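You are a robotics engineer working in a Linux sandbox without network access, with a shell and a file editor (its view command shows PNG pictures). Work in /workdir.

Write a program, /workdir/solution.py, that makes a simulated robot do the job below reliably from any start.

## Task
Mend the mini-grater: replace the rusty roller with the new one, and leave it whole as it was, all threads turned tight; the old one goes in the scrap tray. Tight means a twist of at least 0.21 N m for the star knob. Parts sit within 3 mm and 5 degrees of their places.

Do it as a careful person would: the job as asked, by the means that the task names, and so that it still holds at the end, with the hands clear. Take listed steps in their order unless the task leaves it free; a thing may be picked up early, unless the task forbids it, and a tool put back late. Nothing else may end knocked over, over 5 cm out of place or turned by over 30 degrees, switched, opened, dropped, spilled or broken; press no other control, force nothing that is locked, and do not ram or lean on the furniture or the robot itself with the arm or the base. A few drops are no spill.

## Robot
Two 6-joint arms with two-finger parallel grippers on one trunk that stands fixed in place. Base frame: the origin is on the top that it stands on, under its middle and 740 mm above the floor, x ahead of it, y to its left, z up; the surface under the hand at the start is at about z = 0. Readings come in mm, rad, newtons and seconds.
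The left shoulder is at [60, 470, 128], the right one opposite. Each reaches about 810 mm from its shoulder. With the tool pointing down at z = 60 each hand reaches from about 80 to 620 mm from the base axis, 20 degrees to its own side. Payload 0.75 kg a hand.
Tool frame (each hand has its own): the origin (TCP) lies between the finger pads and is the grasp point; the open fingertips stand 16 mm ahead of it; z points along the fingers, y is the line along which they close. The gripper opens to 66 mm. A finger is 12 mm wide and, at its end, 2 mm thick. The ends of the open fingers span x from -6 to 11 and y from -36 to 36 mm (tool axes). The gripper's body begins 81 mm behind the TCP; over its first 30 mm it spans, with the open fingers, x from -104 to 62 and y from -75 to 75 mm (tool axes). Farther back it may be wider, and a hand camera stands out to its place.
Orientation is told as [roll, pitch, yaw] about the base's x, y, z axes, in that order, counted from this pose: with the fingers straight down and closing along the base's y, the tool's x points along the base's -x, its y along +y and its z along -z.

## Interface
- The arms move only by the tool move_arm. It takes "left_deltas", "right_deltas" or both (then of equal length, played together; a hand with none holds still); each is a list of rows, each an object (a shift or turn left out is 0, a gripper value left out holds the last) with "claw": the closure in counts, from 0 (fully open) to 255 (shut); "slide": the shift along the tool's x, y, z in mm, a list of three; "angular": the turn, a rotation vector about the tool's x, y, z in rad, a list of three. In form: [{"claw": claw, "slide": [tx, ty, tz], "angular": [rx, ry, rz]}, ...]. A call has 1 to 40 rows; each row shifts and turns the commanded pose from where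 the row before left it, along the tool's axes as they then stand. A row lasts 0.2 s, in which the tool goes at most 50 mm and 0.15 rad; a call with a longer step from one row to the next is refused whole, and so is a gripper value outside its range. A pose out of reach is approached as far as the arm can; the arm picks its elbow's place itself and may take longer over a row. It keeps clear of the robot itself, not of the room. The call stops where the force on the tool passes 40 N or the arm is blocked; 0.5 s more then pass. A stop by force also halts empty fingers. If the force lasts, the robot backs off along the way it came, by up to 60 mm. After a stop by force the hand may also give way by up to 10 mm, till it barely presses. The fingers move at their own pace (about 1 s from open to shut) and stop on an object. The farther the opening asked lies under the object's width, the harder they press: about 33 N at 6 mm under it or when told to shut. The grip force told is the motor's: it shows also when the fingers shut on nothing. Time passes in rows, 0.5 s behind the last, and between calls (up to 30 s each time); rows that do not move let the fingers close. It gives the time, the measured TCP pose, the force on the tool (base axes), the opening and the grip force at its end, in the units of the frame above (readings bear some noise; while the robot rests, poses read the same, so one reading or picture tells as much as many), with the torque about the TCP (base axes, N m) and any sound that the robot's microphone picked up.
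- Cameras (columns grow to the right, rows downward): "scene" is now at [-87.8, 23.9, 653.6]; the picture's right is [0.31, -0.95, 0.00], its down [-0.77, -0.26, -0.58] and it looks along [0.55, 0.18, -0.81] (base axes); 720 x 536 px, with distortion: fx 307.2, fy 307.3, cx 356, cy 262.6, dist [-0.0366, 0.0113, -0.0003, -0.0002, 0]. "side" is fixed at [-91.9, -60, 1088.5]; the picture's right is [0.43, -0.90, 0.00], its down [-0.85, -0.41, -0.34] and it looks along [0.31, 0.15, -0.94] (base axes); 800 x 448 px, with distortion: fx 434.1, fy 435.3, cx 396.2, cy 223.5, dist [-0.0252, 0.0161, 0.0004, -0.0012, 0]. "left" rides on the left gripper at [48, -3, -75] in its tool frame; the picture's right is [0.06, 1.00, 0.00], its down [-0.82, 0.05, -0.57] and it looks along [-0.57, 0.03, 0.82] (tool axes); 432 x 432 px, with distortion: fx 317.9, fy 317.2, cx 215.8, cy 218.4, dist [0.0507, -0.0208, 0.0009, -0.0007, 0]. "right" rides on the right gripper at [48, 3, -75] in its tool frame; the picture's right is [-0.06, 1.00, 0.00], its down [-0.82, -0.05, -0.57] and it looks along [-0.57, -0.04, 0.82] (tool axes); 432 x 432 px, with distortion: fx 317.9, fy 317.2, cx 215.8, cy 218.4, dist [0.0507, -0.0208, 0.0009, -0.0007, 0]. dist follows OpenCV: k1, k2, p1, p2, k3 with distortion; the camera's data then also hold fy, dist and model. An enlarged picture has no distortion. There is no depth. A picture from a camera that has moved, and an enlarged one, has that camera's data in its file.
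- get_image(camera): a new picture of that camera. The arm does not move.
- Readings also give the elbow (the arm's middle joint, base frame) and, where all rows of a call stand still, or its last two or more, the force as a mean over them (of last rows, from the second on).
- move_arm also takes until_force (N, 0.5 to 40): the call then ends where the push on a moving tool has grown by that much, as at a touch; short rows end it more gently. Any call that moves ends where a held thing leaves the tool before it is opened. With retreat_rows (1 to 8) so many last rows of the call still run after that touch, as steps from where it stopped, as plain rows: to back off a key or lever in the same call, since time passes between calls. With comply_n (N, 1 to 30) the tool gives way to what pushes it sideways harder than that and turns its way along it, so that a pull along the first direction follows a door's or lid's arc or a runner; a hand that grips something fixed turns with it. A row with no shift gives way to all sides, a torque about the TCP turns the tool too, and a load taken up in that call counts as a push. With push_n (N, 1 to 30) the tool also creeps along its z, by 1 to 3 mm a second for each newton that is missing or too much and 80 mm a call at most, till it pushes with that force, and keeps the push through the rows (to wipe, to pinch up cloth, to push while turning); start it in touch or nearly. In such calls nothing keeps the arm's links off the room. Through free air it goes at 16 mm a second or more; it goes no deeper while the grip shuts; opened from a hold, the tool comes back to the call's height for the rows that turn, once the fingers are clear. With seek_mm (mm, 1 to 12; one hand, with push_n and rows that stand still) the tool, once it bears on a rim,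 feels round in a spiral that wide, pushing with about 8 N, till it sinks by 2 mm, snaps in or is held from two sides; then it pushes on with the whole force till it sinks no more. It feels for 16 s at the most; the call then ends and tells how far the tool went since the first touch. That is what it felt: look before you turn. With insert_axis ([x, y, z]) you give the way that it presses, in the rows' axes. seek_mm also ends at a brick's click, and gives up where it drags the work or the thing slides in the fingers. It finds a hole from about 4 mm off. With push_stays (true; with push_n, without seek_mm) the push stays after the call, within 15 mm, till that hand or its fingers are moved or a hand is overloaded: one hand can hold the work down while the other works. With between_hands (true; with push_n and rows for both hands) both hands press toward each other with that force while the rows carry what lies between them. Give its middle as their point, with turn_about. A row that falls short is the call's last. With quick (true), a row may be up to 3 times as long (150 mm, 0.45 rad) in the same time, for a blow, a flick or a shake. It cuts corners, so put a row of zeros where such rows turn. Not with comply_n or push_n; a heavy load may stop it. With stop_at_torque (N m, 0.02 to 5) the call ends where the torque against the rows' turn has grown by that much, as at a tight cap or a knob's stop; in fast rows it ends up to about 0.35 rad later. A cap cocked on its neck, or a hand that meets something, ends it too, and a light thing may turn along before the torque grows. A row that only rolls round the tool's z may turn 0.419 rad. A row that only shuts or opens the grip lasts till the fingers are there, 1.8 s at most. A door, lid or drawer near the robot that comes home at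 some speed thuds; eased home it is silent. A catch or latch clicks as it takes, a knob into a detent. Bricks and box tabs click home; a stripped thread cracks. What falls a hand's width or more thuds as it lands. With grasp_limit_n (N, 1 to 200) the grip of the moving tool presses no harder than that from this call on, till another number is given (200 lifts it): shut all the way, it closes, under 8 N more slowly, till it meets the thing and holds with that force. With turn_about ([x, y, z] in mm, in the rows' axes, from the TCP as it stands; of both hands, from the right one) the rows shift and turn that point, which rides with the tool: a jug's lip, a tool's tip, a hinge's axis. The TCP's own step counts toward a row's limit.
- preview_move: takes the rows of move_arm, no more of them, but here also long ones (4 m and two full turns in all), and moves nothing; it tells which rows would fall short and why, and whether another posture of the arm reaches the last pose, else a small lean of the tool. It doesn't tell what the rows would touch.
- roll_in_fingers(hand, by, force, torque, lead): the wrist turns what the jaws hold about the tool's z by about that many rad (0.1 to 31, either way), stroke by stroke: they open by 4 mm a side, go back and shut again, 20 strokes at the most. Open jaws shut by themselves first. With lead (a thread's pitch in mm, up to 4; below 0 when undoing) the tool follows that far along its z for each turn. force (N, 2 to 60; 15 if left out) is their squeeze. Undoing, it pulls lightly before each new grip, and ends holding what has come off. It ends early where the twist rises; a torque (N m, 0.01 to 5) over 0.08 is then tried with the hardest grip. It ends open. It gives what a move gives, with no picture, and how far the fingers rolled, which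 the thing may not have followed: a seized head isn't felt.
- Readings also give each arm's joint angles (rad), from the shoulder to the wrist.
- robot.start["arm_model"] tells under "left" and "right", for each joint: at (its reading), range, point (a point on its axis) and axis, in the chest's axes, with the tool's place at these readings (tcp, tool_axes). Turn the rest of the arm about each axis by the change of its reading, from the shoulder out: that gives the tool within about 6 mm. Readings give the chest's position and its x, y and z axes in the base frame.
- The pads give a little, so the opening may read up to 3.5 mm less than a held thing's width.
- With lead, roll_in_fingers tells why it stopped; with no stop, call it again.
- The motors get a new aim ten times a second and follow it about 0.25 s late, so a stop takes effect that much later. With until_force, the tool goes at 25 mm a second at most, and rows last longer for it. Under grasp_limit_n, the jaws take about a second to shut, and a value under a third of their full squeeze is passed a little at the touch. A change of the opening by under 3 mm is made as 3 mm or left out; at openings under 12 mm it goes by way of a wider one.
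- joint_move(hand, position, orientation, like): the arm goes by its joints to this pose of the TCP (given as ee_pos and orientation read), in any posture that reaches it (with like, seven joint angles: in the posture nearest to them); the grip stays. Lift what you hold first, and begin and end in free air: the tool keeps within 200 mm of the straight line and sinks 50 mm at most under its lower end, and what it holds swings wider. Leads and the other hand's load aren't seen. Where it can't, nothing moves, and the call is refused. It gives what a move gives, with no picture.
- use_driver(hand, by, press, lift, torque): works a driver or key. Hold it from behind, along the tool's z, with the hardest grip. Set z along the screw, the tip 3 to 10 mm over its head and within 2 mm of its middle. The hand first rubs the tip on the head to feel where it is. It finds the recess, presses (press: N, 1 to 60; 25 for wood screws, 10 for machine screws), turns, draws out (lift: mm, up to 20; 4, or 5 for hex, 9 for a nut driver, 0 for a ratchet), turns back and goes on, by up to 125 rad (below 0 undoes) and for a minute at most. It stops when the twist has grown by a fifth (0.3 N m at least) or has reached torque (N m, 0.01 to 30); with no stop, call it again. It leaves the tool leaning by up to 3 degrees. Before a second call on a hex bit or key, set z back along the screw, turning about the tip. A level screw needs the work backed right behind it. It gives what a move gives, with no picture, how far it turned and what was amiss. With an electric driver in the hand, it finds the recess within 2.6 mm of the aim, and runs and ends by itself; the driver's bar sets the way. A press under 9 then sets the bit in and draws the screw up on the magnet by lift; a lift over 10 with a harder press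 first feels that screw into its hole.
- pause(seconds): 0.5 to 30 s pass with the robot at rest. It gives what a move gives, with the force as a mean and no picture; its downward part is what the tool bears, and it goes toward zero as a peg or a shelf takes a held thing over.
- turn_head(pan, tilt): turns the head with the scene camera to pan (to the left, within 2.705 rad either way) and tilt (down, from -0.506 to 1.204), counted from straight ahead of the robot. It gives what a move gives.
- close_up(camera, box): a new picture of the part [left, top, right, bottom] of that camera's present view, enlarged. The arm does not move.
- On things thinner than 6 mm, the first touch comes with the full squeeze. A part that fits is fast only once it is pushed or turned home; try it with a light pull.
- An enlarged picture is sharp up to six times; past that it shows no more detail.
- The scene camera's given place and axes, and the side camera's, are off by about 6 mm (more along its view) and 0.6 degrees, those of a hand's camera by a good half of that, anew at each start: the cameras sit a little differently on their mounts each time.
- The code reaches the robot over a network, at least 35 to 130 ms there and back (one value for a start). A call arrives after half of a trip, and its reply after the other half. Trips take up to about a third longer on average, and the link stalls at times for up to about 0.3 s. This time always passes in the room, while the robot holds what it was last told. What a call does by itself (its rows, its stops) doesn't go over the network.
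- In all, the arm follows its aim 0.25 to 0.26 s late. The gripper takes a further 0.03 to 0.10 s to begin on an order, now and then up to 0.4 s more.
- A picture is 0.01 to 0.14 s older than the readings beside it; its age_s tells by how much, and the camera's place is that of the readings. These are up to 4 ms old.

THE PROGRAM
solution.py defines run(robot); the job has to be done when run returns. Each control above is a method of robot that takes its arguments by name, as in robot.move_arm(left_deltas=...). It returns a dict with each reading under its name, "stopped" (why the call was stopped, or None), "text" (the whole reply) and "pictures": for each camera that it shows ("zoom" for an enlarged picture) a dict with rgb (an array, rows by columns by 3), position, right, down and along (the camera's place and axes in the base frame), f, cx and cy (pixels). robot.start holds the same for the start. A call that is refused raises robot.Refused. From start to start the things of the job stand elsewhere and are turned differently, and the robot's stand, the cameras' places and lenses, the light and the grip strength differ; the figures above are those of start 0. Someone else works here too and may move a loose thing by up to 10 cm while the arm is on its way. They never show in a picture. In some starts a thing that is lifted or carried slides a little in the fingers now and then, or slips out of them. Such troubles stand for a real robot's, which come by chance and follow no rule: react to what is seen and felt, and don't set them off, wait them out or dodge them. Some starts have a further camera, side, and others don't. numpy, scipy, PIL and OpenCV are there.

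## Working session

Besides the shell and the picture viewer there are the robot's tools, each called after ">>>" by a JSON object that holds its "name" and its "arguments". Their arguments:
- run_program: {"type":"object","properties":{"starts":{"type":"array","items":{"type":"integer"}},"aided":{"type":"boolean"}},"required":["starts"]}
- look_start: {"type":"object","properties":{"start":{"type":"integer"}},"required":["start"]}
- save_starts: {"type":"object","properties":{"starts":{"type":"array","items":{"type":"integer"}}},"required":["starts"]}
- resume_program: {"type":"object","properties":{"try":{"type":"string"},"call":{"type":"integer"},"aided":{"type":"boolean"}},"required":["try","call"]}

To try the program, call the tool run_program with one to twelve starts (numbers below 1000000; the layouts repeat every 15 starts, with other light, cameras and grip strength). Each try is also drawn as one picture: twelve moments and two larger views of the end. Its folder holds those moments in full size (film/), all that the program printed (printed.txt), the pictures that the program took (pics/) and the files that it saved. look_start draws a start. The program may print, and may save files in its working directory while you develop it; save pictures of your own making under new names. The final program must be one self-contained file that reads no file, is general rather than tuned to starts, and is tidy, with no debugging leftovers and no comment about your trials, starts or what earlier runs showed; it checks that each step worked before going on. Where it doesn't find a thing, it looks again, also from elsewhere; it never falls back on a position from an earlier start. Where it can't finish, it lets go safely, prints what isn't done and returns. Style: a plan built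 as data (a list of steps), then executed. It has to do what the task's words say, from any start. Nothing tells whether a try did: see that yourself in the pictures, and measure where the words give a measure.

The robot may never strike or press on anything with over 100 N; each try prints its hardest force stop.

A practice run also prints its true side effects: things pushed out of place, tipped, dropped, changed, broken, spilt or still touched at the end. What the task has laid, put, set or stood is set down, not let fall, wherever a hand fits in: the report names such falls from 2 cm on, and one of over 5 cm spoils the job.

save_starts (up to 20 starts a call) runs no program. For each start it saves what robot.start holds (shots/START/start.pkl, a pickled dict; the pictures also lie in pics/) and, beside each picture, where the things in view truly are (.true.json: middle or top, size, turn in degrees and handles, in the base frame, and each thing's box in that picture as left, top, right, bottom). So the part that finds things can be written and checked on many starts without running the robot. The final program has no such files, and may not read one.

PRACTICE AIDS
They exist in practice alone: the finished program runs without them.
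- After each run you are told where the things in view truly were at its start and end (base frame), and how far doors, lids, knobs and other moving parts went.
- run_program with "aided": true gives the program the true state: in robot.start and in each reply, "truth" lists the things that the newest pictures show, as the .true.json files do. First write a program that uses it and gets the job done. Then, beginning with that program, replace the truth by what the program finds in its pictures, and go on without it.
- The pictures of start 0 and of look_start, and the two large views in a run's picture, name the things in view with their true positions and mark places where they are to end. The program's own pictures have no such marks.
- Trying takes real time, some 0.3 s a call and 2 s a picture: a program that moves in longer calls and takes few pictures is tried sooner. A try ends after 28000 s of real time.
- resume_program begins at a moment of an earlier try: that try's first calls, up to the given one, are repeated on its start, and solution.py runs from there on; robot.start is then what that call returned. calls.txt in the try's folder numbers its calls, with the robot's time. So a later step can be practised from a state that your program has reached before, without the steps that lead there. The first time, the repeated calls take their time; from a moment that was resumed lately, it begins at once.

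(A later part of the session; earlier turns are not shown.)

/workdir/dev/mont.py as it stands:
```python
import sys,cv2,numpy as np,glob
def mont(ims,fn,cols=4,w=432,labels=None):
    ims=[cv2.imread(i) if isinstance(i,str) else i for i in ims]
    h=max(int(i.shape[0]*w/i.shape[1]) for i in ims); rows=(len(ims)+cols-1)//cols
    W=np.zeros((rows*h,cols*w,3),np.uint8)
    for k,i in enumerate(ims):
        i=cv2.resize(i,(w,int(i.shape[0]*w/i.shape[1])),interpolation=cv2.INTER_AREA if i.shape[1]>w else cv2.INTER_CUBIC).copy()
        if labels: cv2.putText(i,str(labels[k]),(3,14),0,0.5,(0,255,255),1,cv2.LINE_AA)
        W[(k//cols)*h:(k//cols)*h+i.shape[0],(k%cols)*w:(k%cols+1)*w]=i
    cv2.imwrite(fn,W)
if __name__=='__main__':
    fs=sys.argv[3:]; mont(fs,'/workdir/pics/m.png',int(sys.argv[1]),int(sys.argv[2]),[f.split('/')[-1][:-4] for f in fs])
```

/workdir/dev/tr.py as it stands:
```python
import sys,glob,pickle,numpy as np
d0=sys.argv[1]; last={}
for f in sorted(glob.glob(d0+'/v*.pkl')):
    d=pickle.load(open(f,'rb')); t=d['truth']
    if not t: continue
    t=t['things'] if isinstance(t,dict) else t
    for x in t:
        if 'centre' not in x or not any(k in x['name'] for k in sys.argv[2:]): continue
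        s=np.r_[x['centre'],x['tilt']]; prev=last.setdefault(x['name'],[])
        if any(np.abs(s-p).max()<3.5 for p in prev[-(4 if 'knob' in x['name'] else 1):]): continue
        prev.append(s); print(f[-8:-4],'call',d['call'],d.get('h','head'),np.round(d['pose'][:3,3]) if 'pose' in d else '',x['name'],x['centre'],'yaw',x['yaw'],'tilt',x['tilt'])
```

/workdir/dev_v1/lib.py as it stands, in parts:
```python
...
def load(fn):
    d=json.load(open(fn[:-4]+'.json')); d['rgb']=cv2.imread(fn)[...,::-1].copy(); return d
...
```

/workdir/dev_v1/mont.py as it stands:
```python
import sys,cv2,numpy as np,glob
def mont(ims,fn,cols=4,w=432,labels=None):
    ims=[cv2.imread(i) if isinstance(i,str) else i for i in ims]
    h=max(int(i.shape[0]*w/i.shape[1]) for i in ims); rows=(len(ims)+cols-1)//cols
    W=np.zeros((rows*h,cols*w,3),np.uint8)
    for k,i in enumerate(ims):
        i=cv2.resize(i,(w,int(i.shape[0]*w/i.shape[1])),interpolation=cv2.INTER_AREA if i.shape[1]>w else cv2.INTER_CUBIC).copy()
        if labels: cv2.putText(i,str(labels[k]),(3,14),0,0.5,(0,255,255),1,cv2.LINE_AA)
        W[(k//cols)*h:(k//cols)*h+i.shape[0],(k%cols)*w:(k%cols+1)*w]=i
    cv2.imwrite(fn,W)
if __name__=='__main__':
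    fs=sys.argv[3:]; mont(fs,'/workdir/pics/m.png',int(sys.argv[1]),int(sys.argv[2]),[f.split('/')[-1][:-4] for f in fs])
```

```bash
cd /workdir; grep -n -E "^==|Trouble|GAVE|not in|not lined" runs/039_start123/printed.txt | cut -c1-200; echo; awk '/put on the clamp/{f=1} f' runs/039_start123/printed.txt | cut -c1-220 | head -80; python3 dev/tr.py runs/039_start123 hopper | tail
```

```text
4:== call 3 t 5.2 v 3 find the grater
22:== call 32 t 51.1 v 15 calibrate the arms on the grater
29:== call 34 t 54.5 v 24 find the board, the tray and the new roller
40:== call 144 t 324.3 v 28 take off the left knob
52:== call 249 t 584.5 v 32 take off the right knob
63:== call 276 t 617.9 v 36 take off the hopper
74:== call 304 t 650.9 v 40 take off the clamp
91:== call 335 t 690.6 v 46 lay the rusty roller in the scrap tray
112:== call 371 t 737.2 v 56 put in the new roller
133:== call 409 t 778.8 v 67 put on the clamp
143:Trouble: the hopper slipped out of the fingers.
145:== call 427 t 800.4 v 70 trouble
171:Trouble: the hopper is not where it was.
173:== call 475 t 886.4 v 117 trouble
174:Trouble: the right arm does not reach [271.  30. 231.].
176:== call 475 t 886.4 v 118 trouble
177:Trouble: the right arm does not reach [271.  30. 231.].
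179:== call 475 t 886.4 v 119 trouble
180:Trouble: the right arm does not reach [271.  30. 231.].
182:== call 475 t 886.4 v 120 trouble
183:Trouble: the right arm does not reach [271.  30. 231.].
185:== call 475 t 886.4 v 121 trouble
186:GAVE UP put on the hopper
187:Trouble: the right arm does not reach [271.  30. 231.].

== call 409 t 778.8 v 67 put on the clamp
   grip choice hopper right 3.37 2 0 0 [ 0.  0. 66.]
   travel right [267.64 -26.44 137.22] [ 305.54 -136.28  137.02] [ 353.56 -275.41  117.79] [ 353.56 -275.41  114.79]
   sight hopper 0.96 290 0.69 0.5 [ 0.14 -0.03 -1.45  0.03  0.23 -0.16]
   sight hopper 0.94 296 0.7 0.5 [0.46 0.49 1.58 0.24 0.04 0.1 ]
   lined up in 0 [ 0.16 -0.39  0.05 -0.36  0.02]
   draw 0.3,0.2,5.5|-10 -0.5,-0.2,12.2|-11
   grip hopper 51.5 [0.83, 0.83] 313 [ 0.18  0.15  0.59 -0.14 -0.23 -0.  ]
   travel right [ 353.68 -275.16   90.19] [ 339.32 -234.1   165.65] [ 336.92 -227.26  172.59] [ 301.02 -124.61  186.62] [267.5  -28.81 198.66]
   stop: stopped in row 5 (right hand): the held thing left the tool; the commanded pose is now the measured one
Trouble: the hopper slipped out of the fingers.
TROUBLE put on the hopper
== call 427 t 800.4 v 70 trouble
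   travel right [ 300.46 -124.49  234.95] [ 300. -330.  280.]
   grater 0.86 [ 0.45 -0.11 -0.12 -0.05 -0.05 -0.13]
   still tray 0.96 140 [ 2.58  2.52 -1.41  0.49  1.14 -0.04]
   still roller rest 0.85 305 [-0.67 -0.43 -1.72 -0.17  0.46  1.64]
   still left knob 0.88 138 [ 1.84  0.76 -2.79 -0.57  1.56  0.15]
   still right knob 0.93 130 [ 1.97 -1.95 -2.85  0.86  1.86 -0.19]
   still rusty roller 0.87 245 [-0.51 -0.35  0.68 -1.83  0.01 -1.24]
   find hopper [0.8  0.73 0.69 0.6  0.55] [  0.7    0.5  432.     4.53] [  0.81   0.62 385.    23.78]
   find hopper [0.8  0.78 0.7  0.7  0.69] [  0.78   0.59 380.    23.71] [  0.72   0.59 307.    24.13]
   find hopper [0.87 0.81 0.66 0.65 0.65] [  0.8    0.61 383.    23.74] [  0.67   0.47 459.    11.6 ]
   find hopper [0.76 0.7  0.7  0.68 0.68] [  0.57   0.37 470.     7.78] [  0.66   0.46 458.    12.32]
   find hopper [0.76 0.72 0.69 0.64 0.6 ] [  0.65   0.45 419.     6.41] [  0.72   0.52 474.     5.74]
   find hopper [0.63 0.56 0.53 0.52 0.52] [  0.66   0.46 435.     4.65] [  0.46   0.26 368.     4.72]
   find hopper [0.78 0.76 0.72 0.64 0.6 ] [  0.67   0.47 448.     4.97] [  0.72   0.52 419.     3.52]
   find hopper [0.74 0.71 0.67 0.66 0.58] [  0.69   0.52 351.    32.85] [  0.71   0.54 349.    32.52]
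   find hopper [0.83 0.76 0.73 0.61 0.59] [  0.76   0.56 488.     4.01] [  0.68   0.48 433.    10.73]
   find hopper [0.5  0.44 0.42 0.41 0.39] [  0.72   0.52 416.     4.41] [  0.43   0.23 431.     1.76]
   find hopper [0.57 0.57 0.55 0.5  0.43] [  0.53   0.33 493.    13.05] [  0.77   0.57 484.     2.14]
   find hopper [0.5  0.46 0.44 0.42 0.39] [  0.7   0.5 420.    4.5] [  0.37   0.17 406.    12.28]
   travel right [ 297.28 -329.85  280.43] [ 299.87 -214.74  240.  ]
   find hopper [0.87 0.74 0.73 0.73 0.68] [  0.82   0.62 300.     0.95] [  0.7    0.5  400.     3.58]
   grip choice hopper right 2.82 4 0 0 [ 0.  0. 66.]
   travel right [ 300.4  -218.25  240.64] [269.92  28.9  184.01] [269.92  28.9  181.01]
   sight hopper 0.34 243 0.58 0.5 [-10.16  -1.49  -4.15  -3.31  -0.57  -0.59]
   find hopper [0.63 0.63 0.54 0.48 0.46] [  0.66   0.6  187.    12.65] [  0.64   0.5  193.    49.81]
Trouble: the hopper is not where it was.
TROUBLE put on the hopper
== call 475 t 886.4 v 117 trouble
Trouble: the right arm does not reach [271.  30. 231.].
TROUBLE put on the hopper
== call 475 t 886.4 v 118 trouble
Trouble: the right arm does not reach [271.  30. 231.].
TROUBLE put on the hopper
== call 475 t 886.4 v 119 trouble
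Trouble: the right arm does not reach [271.  30. 231.].
TROUBLE put on the hopper
== call 475 t 886.4 v 120 trouble
Trouble: the right arm does not reach [271.  30. 231.].
TROUBLE put on the hopper
== call 475 t 886.4 v 121 trouble
GAVE UP put on the hopper
Trouble: the right arm does not reach [271.  30. 231.].
   travel right [270.61  29.71 185.56] [ 300. -330.  280.]
   travel left [297.97 333.19 280.23] [300. 330. 280.]
   travel right [ 297.48 -329.56  279.03] [ 300. -330.  280.]



                                                                                                                                                                                                                            
v001 call 4 head  steel hopper [265.0, -30.0, 128.0] yaw -90.0 tilt 0
v034 call 265 right [268. -29. 184.] steel hopper [266.0, -31.0, 155.0] yaw -90.0 tilt 0
v035 call 269 right [ 354. -277.  105.] steel hopper [352.0, -278.0, 76.0] yaw -90.0 tilt 0
v036 call 277 right [ 354. -272.  118.] steel hopper [352.0, -275.0, 50.0] yaw -90.0 tilt 0
v070 call 423 right [ 354. -275.   90.] steel hopper [351.0, -276.0, 62.0] yaw -90.0 tilt 0
v071 call 428 head  steel hopper [348.0, -169.0, 49.0] yaw -91.0 tilt 90
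```

```bash
cd /workdir; for s in 112 113 114 115 116 117 118 119 120 121 122; do echo "-- $s"; grep -E "Trouble|GAVE|not in|not lined" runs/039_start$s/printed.txt | cut -c1-200; done; ls runs/039_start123 | head -20
```

```text
-- 112
-- 113
Trouble: the hopper slipped out of the fingers.
Trouble: the clamp slipped out of the fingers.
Trouble: the new roller slipped out of the fingers.
   not in [ 0.98  0.43 15.9   0.48  0.06  0.11]
-- 114
Trouble: the clamp slipped out of the fingers.
   not in [ 0.53 -0.5  16.38  0.08 -0.02 -0.07]
-- 115
Trouble: the new roller slipped out of the fingers.
   not in [ 0.78 -2.45 14.56 -0.35 -0.14 -0.09]
-- 116
-- 117
-- 118
-- 119
-- 120
Trouble: the left knob is not where it was.
-- 121
Trouble: the clamp slipped out of the fingers.
Trouble: no hand gets at the clamp.
Trouble: the new roller slipped out of the fingers.
Trouble: the clamp slipped out of the fingers.
   not in [-1.13 -0.07  5.55  0.14 -0.22 -0.43]
   not in [ 0.83 -0.33  7.79 -0.59 -0.58  0.11]
-- 122
Trouble: the new roller does not sit in its place.
calls.txt
film
film.png
pics
printed.txt
solution.py
trace.txt
v001.jpg
v001.pkl
v002.jpg
v002.pkl
v003.jpg
v003.pkl
v004.jpg
v004.pkl
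v005.jpg
v005.pkl
v006.jpg
v006.pkl
v007.jpg
```

```bash
cd /workdir; python3 dev/mont.py 2 800 runs/039_start123/v071.jpg runs/039_start123/v077.jpg runs/039_start123/v078.jpg runs/039_start123/v111.jpg; cat dev/tr.py; python3 - <<'E'
import pickle
d=pickle.load(open('/workdir/runs/039_start123/v071.pkl','rb'))
t=d['truth']; t=t['things'] if isinstance(t,dict) else t
for x in t: print(x)
E
```

```text
import sys,glob,pickle,numpy as np
d0=sys.argv[1]; last={}
for f in sorted(glob.glob(d0+'/v*.pkl')):
    d=pickle.load(open(f,'rb')); t=d['truth']
    if not t: continue
    t=t['things'] if isinstance(t,dict) else t
    for x in t:
        if 'centre' not in x or not any(k in x['name'] for k in sys.argv[2:]): continue
        s=np.r_[x['centre'],x['tilt']]; prev=last.setdefault(x['name'],[])
        if any(np.abs(s-p).max()<3.5 for p in prev[-(4 if 'knob' in x['name'] else 1):]): continue
        prev.append(s); print(f[-8:-4],'call',d['call'],d.get('h','head'),np.round(d['pose'][:3,3]) if 'pose' in d else '',x['name'],x['centre'],'yaw',x['yaw'],'tilt',x['tilt'])
{'name': 'new roller', 'centre': [265.0, -30.0, 74.0], 'size': [106.0, 41.0, 41.0], 'yaw': -90.0, 'tilt': 11, 'foot_top_z': [49.0, 98.0]}
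{'name': 'red bearing clamp', 'centre': [265.0, -30.0, 86.0], 'size': [204.0, 56.0, 10.0], 'yaw': -90.0, 'tilt': 0, 'foot_top_z': [81.0, 91.0]}
{'name': 'steel hopper', 'centre': [348.0, -169.0, 49.0], 'size': [204.0, 52.0, 75.0], 'yaw': -91.0, 'tilt': 90, 'foot_top_z': [12.0, 87.0]}
{'name': 'star knob', 'centre': [367.0, 139.0, 23.0], 'size': [33.0, 33.0, 21.0], 'yaw': 133.0, 'tilt': 0, 'foot_top_z': [12.0, 33.0]}
{'name': 'star knob', 'centre': [191.0, -183.0, 23.0], 'size': [33.0, 33.0, 21.0], 'yaw': 116.0, 'tilt': 0, 'foot_top_z': [12.0, 33.0]}
{'name': 'rusty roller', 'centre': [248.0, 239.0, 37.0], 'size': [106.0, 41.0, 41.0], 'yaw': -89.0, 'tilt': 18, 'foot_top_z': [11.0, 63.0]}
{'name': 'scrap tray', 'top': [245.0, 240.0, 16.0], 'size': [144.0, 84.0], 'yaw': -90.0}
{'name': 'green grater frame', 'centre': [308.0, -30.0, 60.0], 'size': [230.0, 185.0, 96.0], 'yaw': -90.0, 'tilt': 0, 'foot_top_z': [12.0, 108.0]}
{'name': 'beige work board', 'centre': [335.0, -30.0, 6.0], 'size': [860.0, 340.0, 12.0], 'yaw': -90.0, 'tilt': 0, 'foot_top_z': [0.0, 12.0]}
{'name': 'roller rest', 'centre': [264.0, -280.0, 29.0], 'size': [120.0, 56.0, 34.0], 'yaw': -88.0, 'tilt': 0, 'foot_top_z': [12.0, 46.0]}
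{'name': 'scrap tray', 'centre': [245.0, 240.0, 25.0], 'size': [150.0, 90.0, 25.0], 'yaw': -90.0, 'tilt': 0, 'foot_top_z': [12.0, 37.0]}
{'name': 'grater leaflet', 'centre': [635.0, 210.0, 133.0], 'size': [420.0, 193.0, 265.0], 'yaw': -90.0, 'tilt': 0, 'foot_top_z': [0.0, 265.0]}
```

View /workdir/pics/m.png

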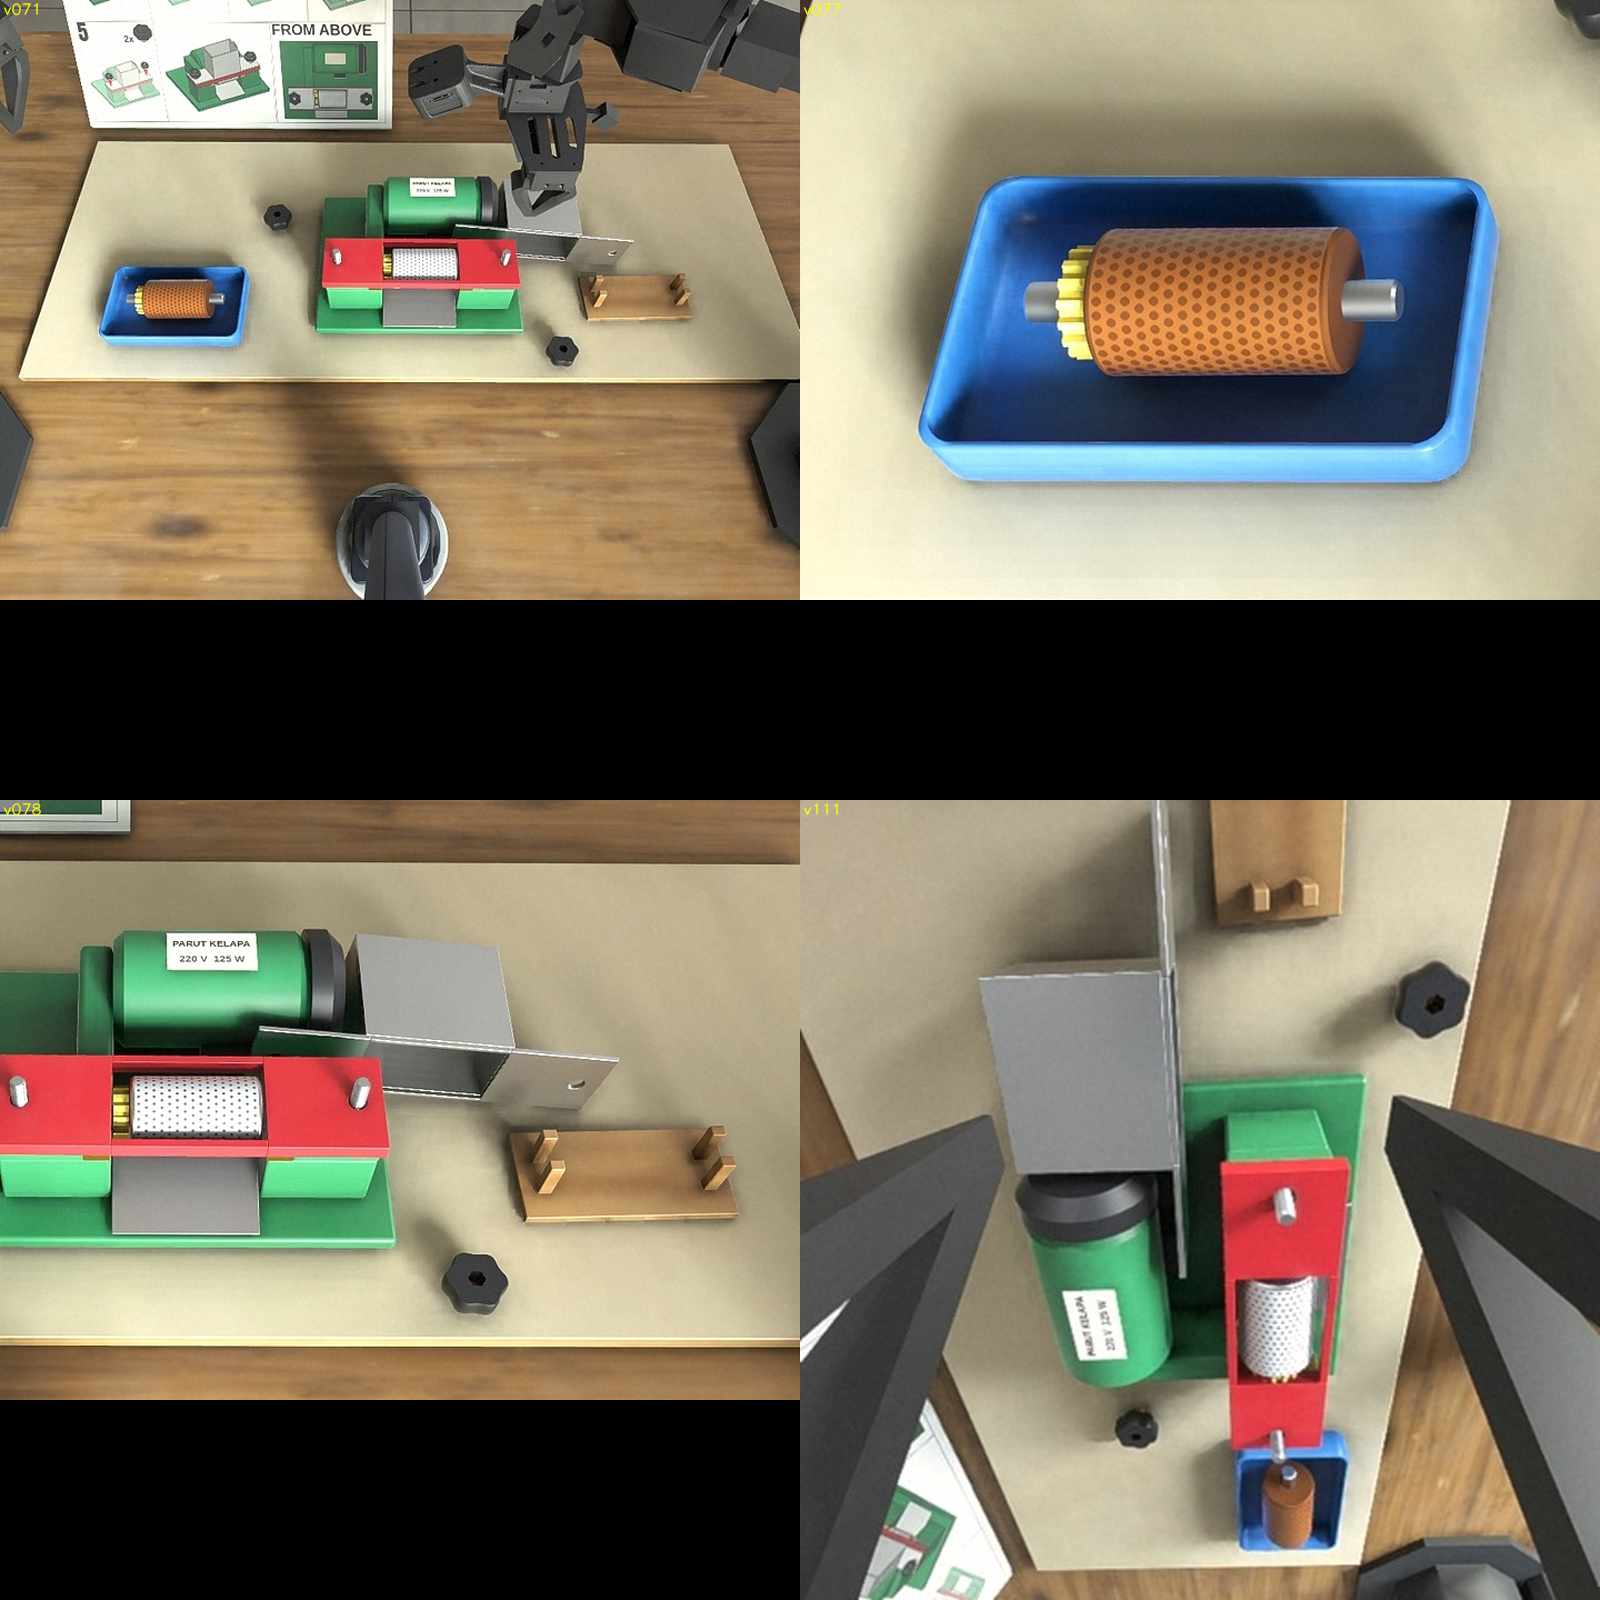

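```bash
cd /workdir; for s in 113 114 115 121; do echo "=========== $s"; grep -B4 -A0 -E "slipped" runs/039_start$s/printed.txt | cut -c1-200; grep -i -E "left the tool" runs/039_start$s/trace.txt | cut -c1-200; done; python3 dev/tr.py runs/039_start121 clamp "new roller"; python3 dev/tr.py runs/039_start113 clamp "new roller" hopper
```

```text
=========== 113
   draw -0.5,0.4,3.4|-9 -0.9,1.1,12.0|-4 -0.8,1.0,16.0|-7 -0.8,0.9,21.2|-9 -0.3,1.3,28.2|-8
   grip hopper 51.3 [0.88, 0.88] 295 [-1.07  0.27  9.57 -0.23  0.14 -0.13]
   travel left [261.68 125.7  182.76] [261.68 125.7  192.65] [303.64 226.4  194.18] [330.62 291.13 176.24] [363.59 370.25 114.91]
   stop: stopped in row 5 (left hand): the held thing left the tool; the commanded pose is now the measured one
Trouble: the hopper slipped out of the fingers.
--
   draw 0.1,0.2,5.5|-10 -0.1,0.3,11.6|-9 0.3,0.2,17.0|-10 -0.0,0.4,23.4|-10 -0.2,0.1,29.7|-10 0.0,0.2,35.1|-10
   grip clamp 55.4 [0.92, 0.92] 329 [-0.13 -0.28 -0.25  0.21  0.01 -0.03]
   travel left [262.11 124.61 130.29] [262.11 124.61 134.65] [323.92 231.96 134.36] [438.26 430.57 115.6 ] [444.44 441.3   74.99] [444.44 441.3   55.7 ]
   stop: stopped in row 1 (left hand): the held thing left the tool; the commanded pose is now the measured one
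Trouble: the clamp slipped out of the fingers.
--
   draw -0.4,0.7,5.9|-9 -0.7,1.6,8.6|-11 0.1,1.3,18.6|-11
   grip new roller 40.8 [0.64, 0.64] 187 [ 0.21 -0.63 -0.67 -0.02 -0.25 -0.13]
   travel left [ 199.65 -100.97   55.8 ] [ 199.65 -100.97   72.1 ] [229.36   3.79 144.22] [253.49  88.9  145.46] [262.78 121.64 119.48] [262.78 121.64 116.27]
   stop: stopped in row 5 (left hand): the held thing left the tool; the commanded pose is now the measured one
Trouble: the new roller slipped out of the fingers.
279 602.6 move_arm ('l', [366.7, 361.0, 113.4], 0.0, 20.0) stopped in row 5 (left hand): the held thing left the tool; the commanded pose is now the measured one
330 666.8 move_arm ('l', [451.0, 434.3, 55.3], 0.0, 25.7) stopped in row 1 (left hand): the held thing left the tool; the commanded pose is now the measured one
394 742.4 move_arm ('l', [215.9, -38.0, 128.1], 0.0, 23.2) stopped in row 5 (left hand): the held thing left the tool; the commanded pose is now the measured one
=========== 114
   draw -0.1,0.4,4.7|-10 0.2,0.3,10.3|-10 -0.1,-0.2,16.4|-9 -0.1,-0.3,23.1|-9 -0.1,-0.1,29.1|-9 0.2,-0.4,34.9|-10
   grip clamp 55.4 [0.86, 0.86] 337 [-0.56 -0.5  -0.39  0.17  0.03  0.  ]
   travel left [269.94  21.33 128.32] [269.94  21.33 132.84] [317.    53.15 132.44] [417.83 121.35 120.69] [438.   134.99 113.11] [471.61 157.73  53.74]
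   stop: stopped in row 1 (left hand): the held thing left the tool; the commanded pose is now the measured one
Trouble: the clamp slipped out of the fingers.
302 646.9 move_arm ('l', [270.7, 19.0, 135.8], 0.0, 25.8) stopped in row 1 (left hand): the held thing left the tool; the commanded pose is now the measured one
=========== 115
   travel right [ 296.77 -328.68  280.94] [ 202.78 -124.9    69.7 ]
   sight new roller 0.84 195 0.97 0.83 [ 1.74  0.55  2.83 -2.89  0.64  0.16]
   sight new roller 0.84 195 0.98 0.81 [ 0.19  0.27 -0.02  0.17  0.05  0.  ]
   lined up in 3 [-0.9   0.6   0.05 -0.22 -0.1 ]
Trouble: the new roller slipped out of the fingers.
=========== 121
   draw -0.9,1.0,3.5|-12 -0.3,0.5,11.2|-11 -0.0,0.4,16.0|-12 -0.5,0.9,21.9|-12 -0.6,1.0,27.8|-11 -0.9,1.2,34.5|-12
   grip clamp 55.6 [0.93, 0.93] 330 [-0.61 -0.11 -0.32  0.2  -0.31 -0.05]
   travel left [268.36 128.38 131.79] [268.36 128.38 136.71] [317.24 243.23 136.3 ] [332.52 279.13 123.91] [372.24 372.45  57.66]
   stop: stopped in row 5 (left hand): the held thing left the tool; the commanded pose is now the measured one
Trouble: the clamp slipped out of the fingers.
--
   draw -1.3,-1.2,2.6|-11 -1.2,-1.6,8.0|-13 -1.4,-2.0,13.5|-14
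   grip new roller 40.9 [0.75, 0.74] 168 [ 1.3  -0.49 -0.2   0.13 -0.2  -0.11]
   travel right [ 182.11 -166.21   48.14] [241.95  32.74 141.79] [260.16  93.3  139.71] [269.27 123.57 118.79] [269.27 123.57 115.54]
   stop: stopped in row 14 (right hand): the held thing left the tool; the commanded pose is now the measured one
Trouble: the new roller slipped out of the fingers.
--
   sight clamp 0.97 341 0.8 0.43 [-0.52  0.86  0.05  0.23  0.64 -0.08]
   sight clamp 0.97 344 0.8 0.44 [-0.04 -0.11 -0.31  0.06  0.03  0.09]
   lined up in 2 [-0.72 -0.73  0.33 -0.12 -0.06]
   stop: stopped in row 3 (left hand): the held thing left the tool; the commanded pose is now the measured one
Trouble: the clamp slipped out of the fingers.
306 663.9 move_arm ('l', [313.4, 234.1, 137.7], 0.0, 22.2) stopped in row 5 (left hand): the held thing left the tool; the commanded pose is now the measured one
456 878.2 move_arm ('r', [198.3, -111.0, 79.3], 0.0, 22.7) stopped in row 14 (right hand): the held thing left the tool; the commanded pose is now the measured one
526 967.4 move_arm ('l', [360.1, 363.9, 40.0], 0.0, 22.3) stopped in row 3 (left hand): the held thing left the tool; the commanded pose is now the measured one
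v001 call 4 head  new roller [180.0, -172.0, 33.0] yaw 163.0 tilt 0
v001 call 4 head  red bearing clamp [265.0, 120.0, 86.0] yaw -90.0 tilt 0
v038 call 304 left [268. 128. 132.] red bearing clamp [264.0, 122.0, 120.0] yaw -90.0 tilt 0
v039 call 308 head  red bearing clamp [299.0, 221.0, 72.0] yaw -95.0 tilt 37
v114 call 395 left [308. 232.  97.] red bearing clamp [298.0, 221.0, 87.0] yaw -95.0 tilt 37
v115 call 399 left [364. 371.  58.] red bearing clamp [362.0, 365.0, 46.0] yaw -90.0 tilt 1
v116 call 407 left [363. 370.  65.] red bearing clamp [362.0, 363.0, 17.0] yaw -90.0 tilt 0
v125 call 455 right [ 182. -166.   48.] new roller [179.0, -173.0, 46.0] yaw 162.0 tilt 1
v126 call 458 head  new roller [212.0, -108.0, 33.0] yaw 113.0 tilt 63
v139 call 487 left [211. -83.  49.] new roller [212.0, -107.0, 47.0] yaw 113.0 tilt 63
v140 call 495 left [268. 109. 116.] new roller [264.0, 121.0, 112.0] yaw -90.0 tilt 63
v142 call 499 left [268. 106. 100.] new roller [265.0, 117.0, 98.0] yaw -90.0 tilt 63
v144 call 505 left [268. 107.  84.] new roller [265.0, 119.0, 84.0] yaw -90.0 tilt 63
v145 call 512 left [267. 107. 112.] new roller [265.0, 118.0, 74.0] yaw -90.0 tilt 63
v161 call 550 left [359. 372.  44.] red bearing clamp [358.0, 363.0, 32.0] yaw -90.0 tilt 0
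v162 call 554 left [270. 130. 146.] red bearing clamp [266.0, 122.0, 134.0] yaw -90.0 tilt 0
v164 call 558 left [269. 128. 134.] red bearing clamp [265.0, 119.0, 122.0] yaw -90.0 tilt 2
v167 call 564 left [269. 128. 119.] red bearing clamp [265.0, 120.0, 106.0] yaw -90.0 tilt 0
v168 call 573 left [270. 129. 133.] new roller [265.0, 119.0, 74.0] yaw -90.0 tilt 56
v168 call 573 left [270. 129. 133.] red bearing clamp [266.0, 120.0, 86.0] yaw -90.0 tilt 0
v001 call 4 head  new roller [203.0, -105.0, 33.0] yaw -133.0 tilt 0
v001 call 4 head  red bearing clamp [265.0, 120.0, 86.0] yaw -90.0 tilt 0
v001 call 4 head  steel hopper [265.0, 120.0, 128.0] yaw -90.0 tilt 0
v034 call 275 left [262. 126. 183.] steel hopper [264.0, 121.0, 146.0] yaw -90.0 tilt 1
v035 call 281 head  steel hopper [358.0, 343.0, 50.0] yaw -90.0 tilt 0
v047 call 305 left [361. 367. 121.] steel hopper [367.0, 362.0, 77.0] yaw -90.0 tilt 0
v048 call 313 left [365. 368. 130.] steel hopper [370.0, 363.0, 50.0] yaw -91.0 tilt 0
v050 call 325 left [262. 125. 130.] red bearing clamp [265.0, 120.0, 120.0] yaw -90.0 tilt 0
v051 call 332 head  red bearing clamp [450.0, 434.0, 17.0] yaw 90.0 tilt 0
v069 call 392 left [ 200. -101.   56.] new roller [202.0, -102.0, 51.0] yaw -133.0 tilt 1
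v070 call 396 head  new roller [205.0, -84.0, 33.0] yaw -129.0 tilt 9
v085 call 428 left [192. -93.  47.] new roller [204.0, -82.0, 47.0] yaw -129.0 tilt 10
v086 call 435 left [263. 107. 110.] new roller [266.0, 121.0, 110.0] yaw -90.0 tilt 10
v088 call 439 left [262. 104.  95.] new roller [265.0, 118.0, 96.0] yaw -90.0 tilt 11
v090 call 444 left [262. 104.  81.] new roller [265.0, 120.0, 84.0] yaw -90.0 tilt 11
v091 call 453 left [262. 101. 106.] new roller [265.0, 118.0, 74.0] yaw -90.0 tilt 13
v095 call 469 left [442. 441.  44.] red bearing clamp [448.0, 433.0, 34.0] yaw 90.0 tilt 0
v096 call 473 left [262. 127. 146.] red bearing clamp [264.0, 124.0, 135.0] yaw -90.0 tilt 1
v098 call 476 left [261. 124. 134.] red bearing clamp [265.0, 121.0, 123.0] yaw -90.0 tilt 2
v101 call 481 left [262. 123. 118.] red bearing clamp [265.0, 120.0, 107.0] yaw -90.0 tilt 0
v102 call 491 left [262. 123. 134.] red bearing clamp [265.0, 120.0, 86.0] yaw -90.0 tilt 0
v106 call 504 left [366. 368.  93.] steel hopper [370.0, 363.0, 66.0] yaw -91.0 tilt 0
v107 call 508 left [262. 126. 195.] steel hopper [265.0, 122.0, 168.0] yaw -90.0 tilt 1
v109 call 511 left [262. 125. 182.] steel hopper [265.0, 120.0, 155.0] yaw -90.0 tilt 1
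v116 call 529 left [263. 123. 164.] steel hopper [266.0, 119.0, 138.0] yaw -90.0 tilt 1
v117 call 537 left [262. 122. 192.] steel hopper [266.0, 119.0, 128.0] yaw -90.0 tilt 0
```

```bash
cd /workdir; cat dev/mock.py; cat dev/ck.py dev/lib.py; grep -l "slipped" runs/0*/printed.txt; ls runs | wc -l; df -h /workdir | tail -1
```

```text
# ideal world for checking the program's logic offline
import sys; sys.path.insert(0,'/workdir/dev')
import lib; from lib import *
from t10 import truthof
exec(open('/workdir/dev/z_run.py').read(),lib.__dict__)
class World:
    class Refused(Exception): pass
    def __init__(s,n,events):
        s.start=pickle.load(open(f'/workdir/shots/{n}/start.pkl','rb')); s.state=dict(s.start); t=truthof(n); s.events=events
        c=t['steel hopper']['centre']; G=s.G=flat([c[0],c[1],0]); x=t['new roller']
        s.parts={p.name:p for p in parts()}; s.T={p.name:G@p.seat for p in s.parts.values()}
        s.T.update({'grater':G,'board':G@flat([70,0,12]),'tray':G@flat([-20,270,12]),'roller rest':G@flat([0,-250,12]),'new roller':flat(x['centre'],(x['yaw']+90)*DEG)})
        s.h={k:Hand(s,k) for k in ('left','right')}; s.aim={k:h.read.copy() for k,h in s.h.items()}; s.held={}; s.turn={'left knob':0,'right knob':0}; s.n=0; s.pan=0; s.lifts={}
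    def floor(s,name,T):
        p=s.parts[name]; seat=s.G@p.seat
        if norm(gap(T,seat)[:2])<4: return seat[2,3]+(min(7,s.turn[name]/360*1.25) if name in s.turn else 0)
        return 12+4*(norm(gap(T,s.T['tray'])[:2])<30)+p.resting(T[:3,:3])[2,3] if name!='new roller' or norm(gap(T,s.T['roller rest'])[:2])>15 else 40
    def move_arm(s,left_deltas=None,right_deltas=None,**o):
        k='left' if left_deltas else 'right'; h=s.h[k]; s.n+=1; mz=0; stopped=None
        for row in left_deltas or right_deltas:
            assert norm(row['slide'])<=50 and norm(row['angular'])<=0.419
            before=h.read; s.aim[k]=s.aim[k]@pose(row['slide'],rot(row['angular'])); T=s.aim[k].copy()
            q=h.chain.solve(T,h.q); T=h.chain.forward(q)[0]; fz=0
            if k in s.held:
                name,g=s.held[k]; P=T@g
                if name in s.turn and norm(gap(P,s.G@s.parts[name].seat)[:2])<4 and P[2,3]<102:
                    s.turn[name]+=gap(T,before)[5]/DEG; mz=max(0,-s.turn[name]*.02); s.turn[name]=min(s.turn[name],2100)
                    if mz>o.get('stop_at_torque',9): stopped='torque'
                    s.T[name]=flat((s.G@s.parts[name].seat)[:3,3]+[0,0,s.floor(name,P)-93],heading(P)); s.held[k]=name,inv(T)@s.T[name]
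                else:
                    d=s.floor(name,P)-P[2,3]
                    if d>0: T=raised(T,d); fz=4*d; q=h.chain.solve(T,q)
                    s.T[name]=T@g
                    e=s.events.get(('slip',name,s.lifts[name]))
                    if e is not None and d<-10: s.T[name]=e(s); del s.held[k]; h.width=0; print('*** slip',name)
            h.read,h.q=T,q
            for name in s.T:
                e=s.events.get(('move',name,s.lifts.get(name,0)))
                if e and k not in s.held and norm(gap(T,s.T[name])[:3])<70 and s.n>s.last+12: s.T[name]=e(s); del s.events['move',name,s.lifts.get(name,0)]; print('*** moved',name)
            if 'claw' in row:
                w=66*(1-row['claw']/255)
                if w>5:
                    if k in s.held: s.last=s.n
                    s.held.pop(k,None); h.width=w
                elif k not in s.held:
                    h.width=0
                    for name,p in s.parts.items():
                        if np.linalg.norm(apply(inv(T)@s.T[name],p.bulk.mean(0))/[1,.4,2])<25 and not (name=='clamp' and norm(gap(s.T['hopper'],s.T[name])[:3])<15):
                            s.held[k]=name,inv(T)@s.T[name]; h.width=p.width
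                            if name not in s.turn or s.turn[name]>2000 or s.T[name][2,3]<80: s.lifts[name]=s.lifts.get(name,0)+(s.n>s.last+5)
                            s.lifts.setdefault(name,0); break
            if stopped: s.aim[k]=T.copy(); break
        a=np.zeros(7); a[JOINTS]=h.q
        s.state.update({k+'_ee_pos':T[:3,3],k+'_orientation':Rotation.from_matrix(T[:3,:3]@DOWNWARD).as_euler('xyz'),k+'_joint angles':a,k+'_width':h.width,k+'_gripper_force':30*(k in s.held or h.width==0),k+'_wrist_force':[0,0,fz],k+'_moment':[0,0,mz],'stopped':stopped})
        return dict(s.state)
    last=0
    def turn_head(s,pan,tilt): s.pan=pan
    def close_up(s,camera,box):
        p=s.start['pictures'][camera]; v=View(p); T=v.told
        if camera!='scene': T=s.h[camera].read@s.h[camera].lens.in_hand
        else: T=flat([0,0,0],s.pan-s.start['head pan, tilt'][0])@T
        z=v.size[0]/(box[2]-box[0]); assert z>=.99 and box[0]>=0 and box[2]<=v.size[0] and box[3]<=v.size[1],box
        return {'pictures':{'zoom':dict(rgb=p['rgb'],f=v.f*z,cx=(v.centre[0]-box[0])*z,cy=(v.centre[1]-box[1])*z,position=T[:3,3],right=T[:3,0],down=T[:3,1],along=T[:3,2])}}
def play(n,events,verbose=False):
    w=World(n,events); names={}
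    def true_of(shape,T):
        name=names.get(id(shape))
        if name is None: return w.G if len(shape.points)>500 else np.eye(4)
        P=w.T[name]
        if 'knob' in name: P=P@flat([0,0,0],rotvec(inv(P)@T)[2])
        return P
    def fake(shape,T,views,prior,**k):
        P=true_of(shape,T); views[0].visible(shape,T)
        return Fit(P,prior+spread(.2,.2,.2,.1,.1,.1),.9,200) if norm(gap(P,T)[:3])<20 else Fit(T,prior,.3,100)
    lib.search=lib.refine=fake; lib.Hand.aim_for=lambda s,q,way:s.chain.forward(q)[0]
    lib.guesses=lambda cell,thing,view,area:[w.T[thing.name] if np.all((w.T[thing.name][:2,3]>area[0])&(w.T[thing.name][:2,3]<area[1])) else flat([*area[0],12])]
    lib.Thing.tint=lambda s,v,T,sh=None:[.6]
    old=lib.Thing.__init__
    def init(s,name,shape,*a,**k):
        old(s,name,shape,*a,**k); keepalive.append(shape)
        if name!='grater': names[id(shape)]=name
    keepalive=[]; lib.Thing.__init__=init
    lib.log=lambda *a:print(*a) if verbose or 'grip choice' in a[0] else None
    lib.run(w); lib.Thing.__init__=old
    print(w.n,{k:show6(gap(w.T[k],w.G@p.seat))[:5].tolist() for k,p in w.parts.items()},w.turn)
def lying(name,x,y,angle,yaw): return lambda s:nudged(s.parts[name].resting(rot([0,0,yaw*DEG])@rot([angle*DEG,0,0])),s.G[:3,3]+[x,y,12])
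CASES={'plain':(0,{}),
 'a':(4,{('slip','left knob',1):lying('left knob',-10,150,90,30),('slip','new roller',1):lying('new roller',-30,-170,0,70),('move','clamp',1):lying('clamp',190,-40,0,8),('move','right knob',0):lying('right knob',-100,-150,0,8)}),
 'b':(1,{('slip','right knob',1):lying('right knob',-90,-60,180,30),('slip','rusty roller',1):lying('rusty roller',-95,20,0,10),('move','tray',0):lambda s:nudged(s.T['tray'],[-20,50,0,0,0,.1])}),
 'c':(3,{('slip','left knob',2):lying('left knob',10,170,43,200),('slip','hopper',1):lambda s:nudged(s.G,[3,6,107])}),}
if __name__=='__main__':
    for k in sys.argv[1:]:
        if k!='-v': print('=====',k); play(*CASES[k],'-v' in sys.argv)
# loads a checkpoint offline
import sys; sys.path.insert(0,'/workdir/dev')
import lib; from lib import *
class Fake:
    start=None
class _U(pickle.Unpickler):
    def persistent_load(s,p): return Fake() if p[0]=='robot' else getattr(lib,p[1])
def ck(t):
    f=sorted(glob.glob('/workdir/ckpt/%s_*.pkl'%t),key=os.path.getmtime)[-1]
    return _U(open(f,'rb')).load()[0]['cell']
# dev helper: loads the parts of the program into one namespace
import glob,json,pickle,sys,os
for _f in sorted(glob.glob('/workdir/dev/[a-h]_*.py')): exec(compile(open(_f).read(),_f,'exec'))
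sys.path.insert(0,'/workdir/dev')
from mont import mont
np.set_printoptions(precision=2,suppress=True,linewidth=170)
def load(fn):
    d=json.load(open(fn[:-4]+'.json')); d['rgb']=cv2.imread(fn)[...,::-1].copy(); return d
def draw(view,items,scale=1,im=None):
    if im is None: im=cv2.resize(view.rgb[...,::-1],None,fx=scale,fy=scale,interpolation=cv2.INTER_CUBIC).copy()
    for k,(shape,T) in enumerate(items):
        p,t,_=view.visible(shape,T)
        if not len(p): continue
        for u in view.project(apply(T,p))[0]:
            cv2.circle(im,tuple(np.round(((u+.5)*scale-.5)*16).astype(int).tolist()),14,[(255,0,255),(0,255,255),(255,255,0),(0,0,255)][k%4],-1,cv2.LINE_AA,4)
    return im
def show6(v): return np.round(np.r_[v[:3],v[3:]/DEG],2)
def edge_report(items,width=2.0,minn=15,thr=0.12):
    """items: (view, shape, T). Solves a shift per tagged edge."""
    acc={}
    for view,shape,T in items:
        p,t,tags=view.visible(shape,T)
        if len(p)<3: continue
        px,n,rate=view.across(apply(T,p),t@T[:3,:3].T); rate=rate@T[:3,:3]
        off,st=view.crossings(px,n,int(2.5*width+1)); w=st**2*np.exp(-.5*(off/width)**2)
        k=w.argmax(1); i=np.arange(len(p)); miss=off[i,k]; tr=w[i,k]/(w[i,k]+.08)
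        for j,tag in enumerate(tags):
            if tag[0]=='line': J=np.r_[rate[j],0]
            elif tag[0]=='ring': J=np.r_[rate[j],rate[j]@unit(p[j]-tag[1])]
            elif tag[0]=='barrel':
                ax=unit(np.subtract(tag[2],tag[1])); o=p[j]-tag[1]; J=np.r_[rate[j],rate[j]@unit(o-ax*(o@ax))]
            else: J=np.r_[rate[j],rate[j]@unit(p[j]*[1,1,0])]
            acc.setdefault(tag,[]).append(np.r_[J,miss[j],tr[j]])
    for tag,a in acc.items():
        a=np.array(a)
        if len(a)<minn: continue
        J,m,w=a[:,:4],a[:,4],a[:,5].copy()
        for _ in range(4):
            H=J.T*w@J+np.eye(4)*4; d=np.linalg.solve(H,J.T*w@m); w=a[:,5]/(1+((m-J@d)/0.7)**2)
        if abs(d).max()>thr or w.mean()<0.3: print(tag[0],*[np.round(x,1) if not np.isscalar(x) else x for x in tag[1:]],'n',len(a),'w %.2f'%w.mean(),'d',d)
def log(*a): print(*a)
def keep(*a): pass
def loadv(fn):
    d=pickle.load(open(fn,'rb')); v=View(d['pic']); v.d=d
    if 'h' in d:
        v.in_hand=inv(d['mount'])@inv(d['read'])@v.told; v.T=d['pose']@v.in_hand; v.screens=[(finger_screen(d['w']),d['pose'])]
    return v
runs/039_start113/printed.txt
runs/039_start114/printed.txt
runs/039_start115/printed.txt
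runs/039_start121/printed.txt
runs/039_start123/printed.txt
79
/dev/vda        252G   12G   70G  15% /
```

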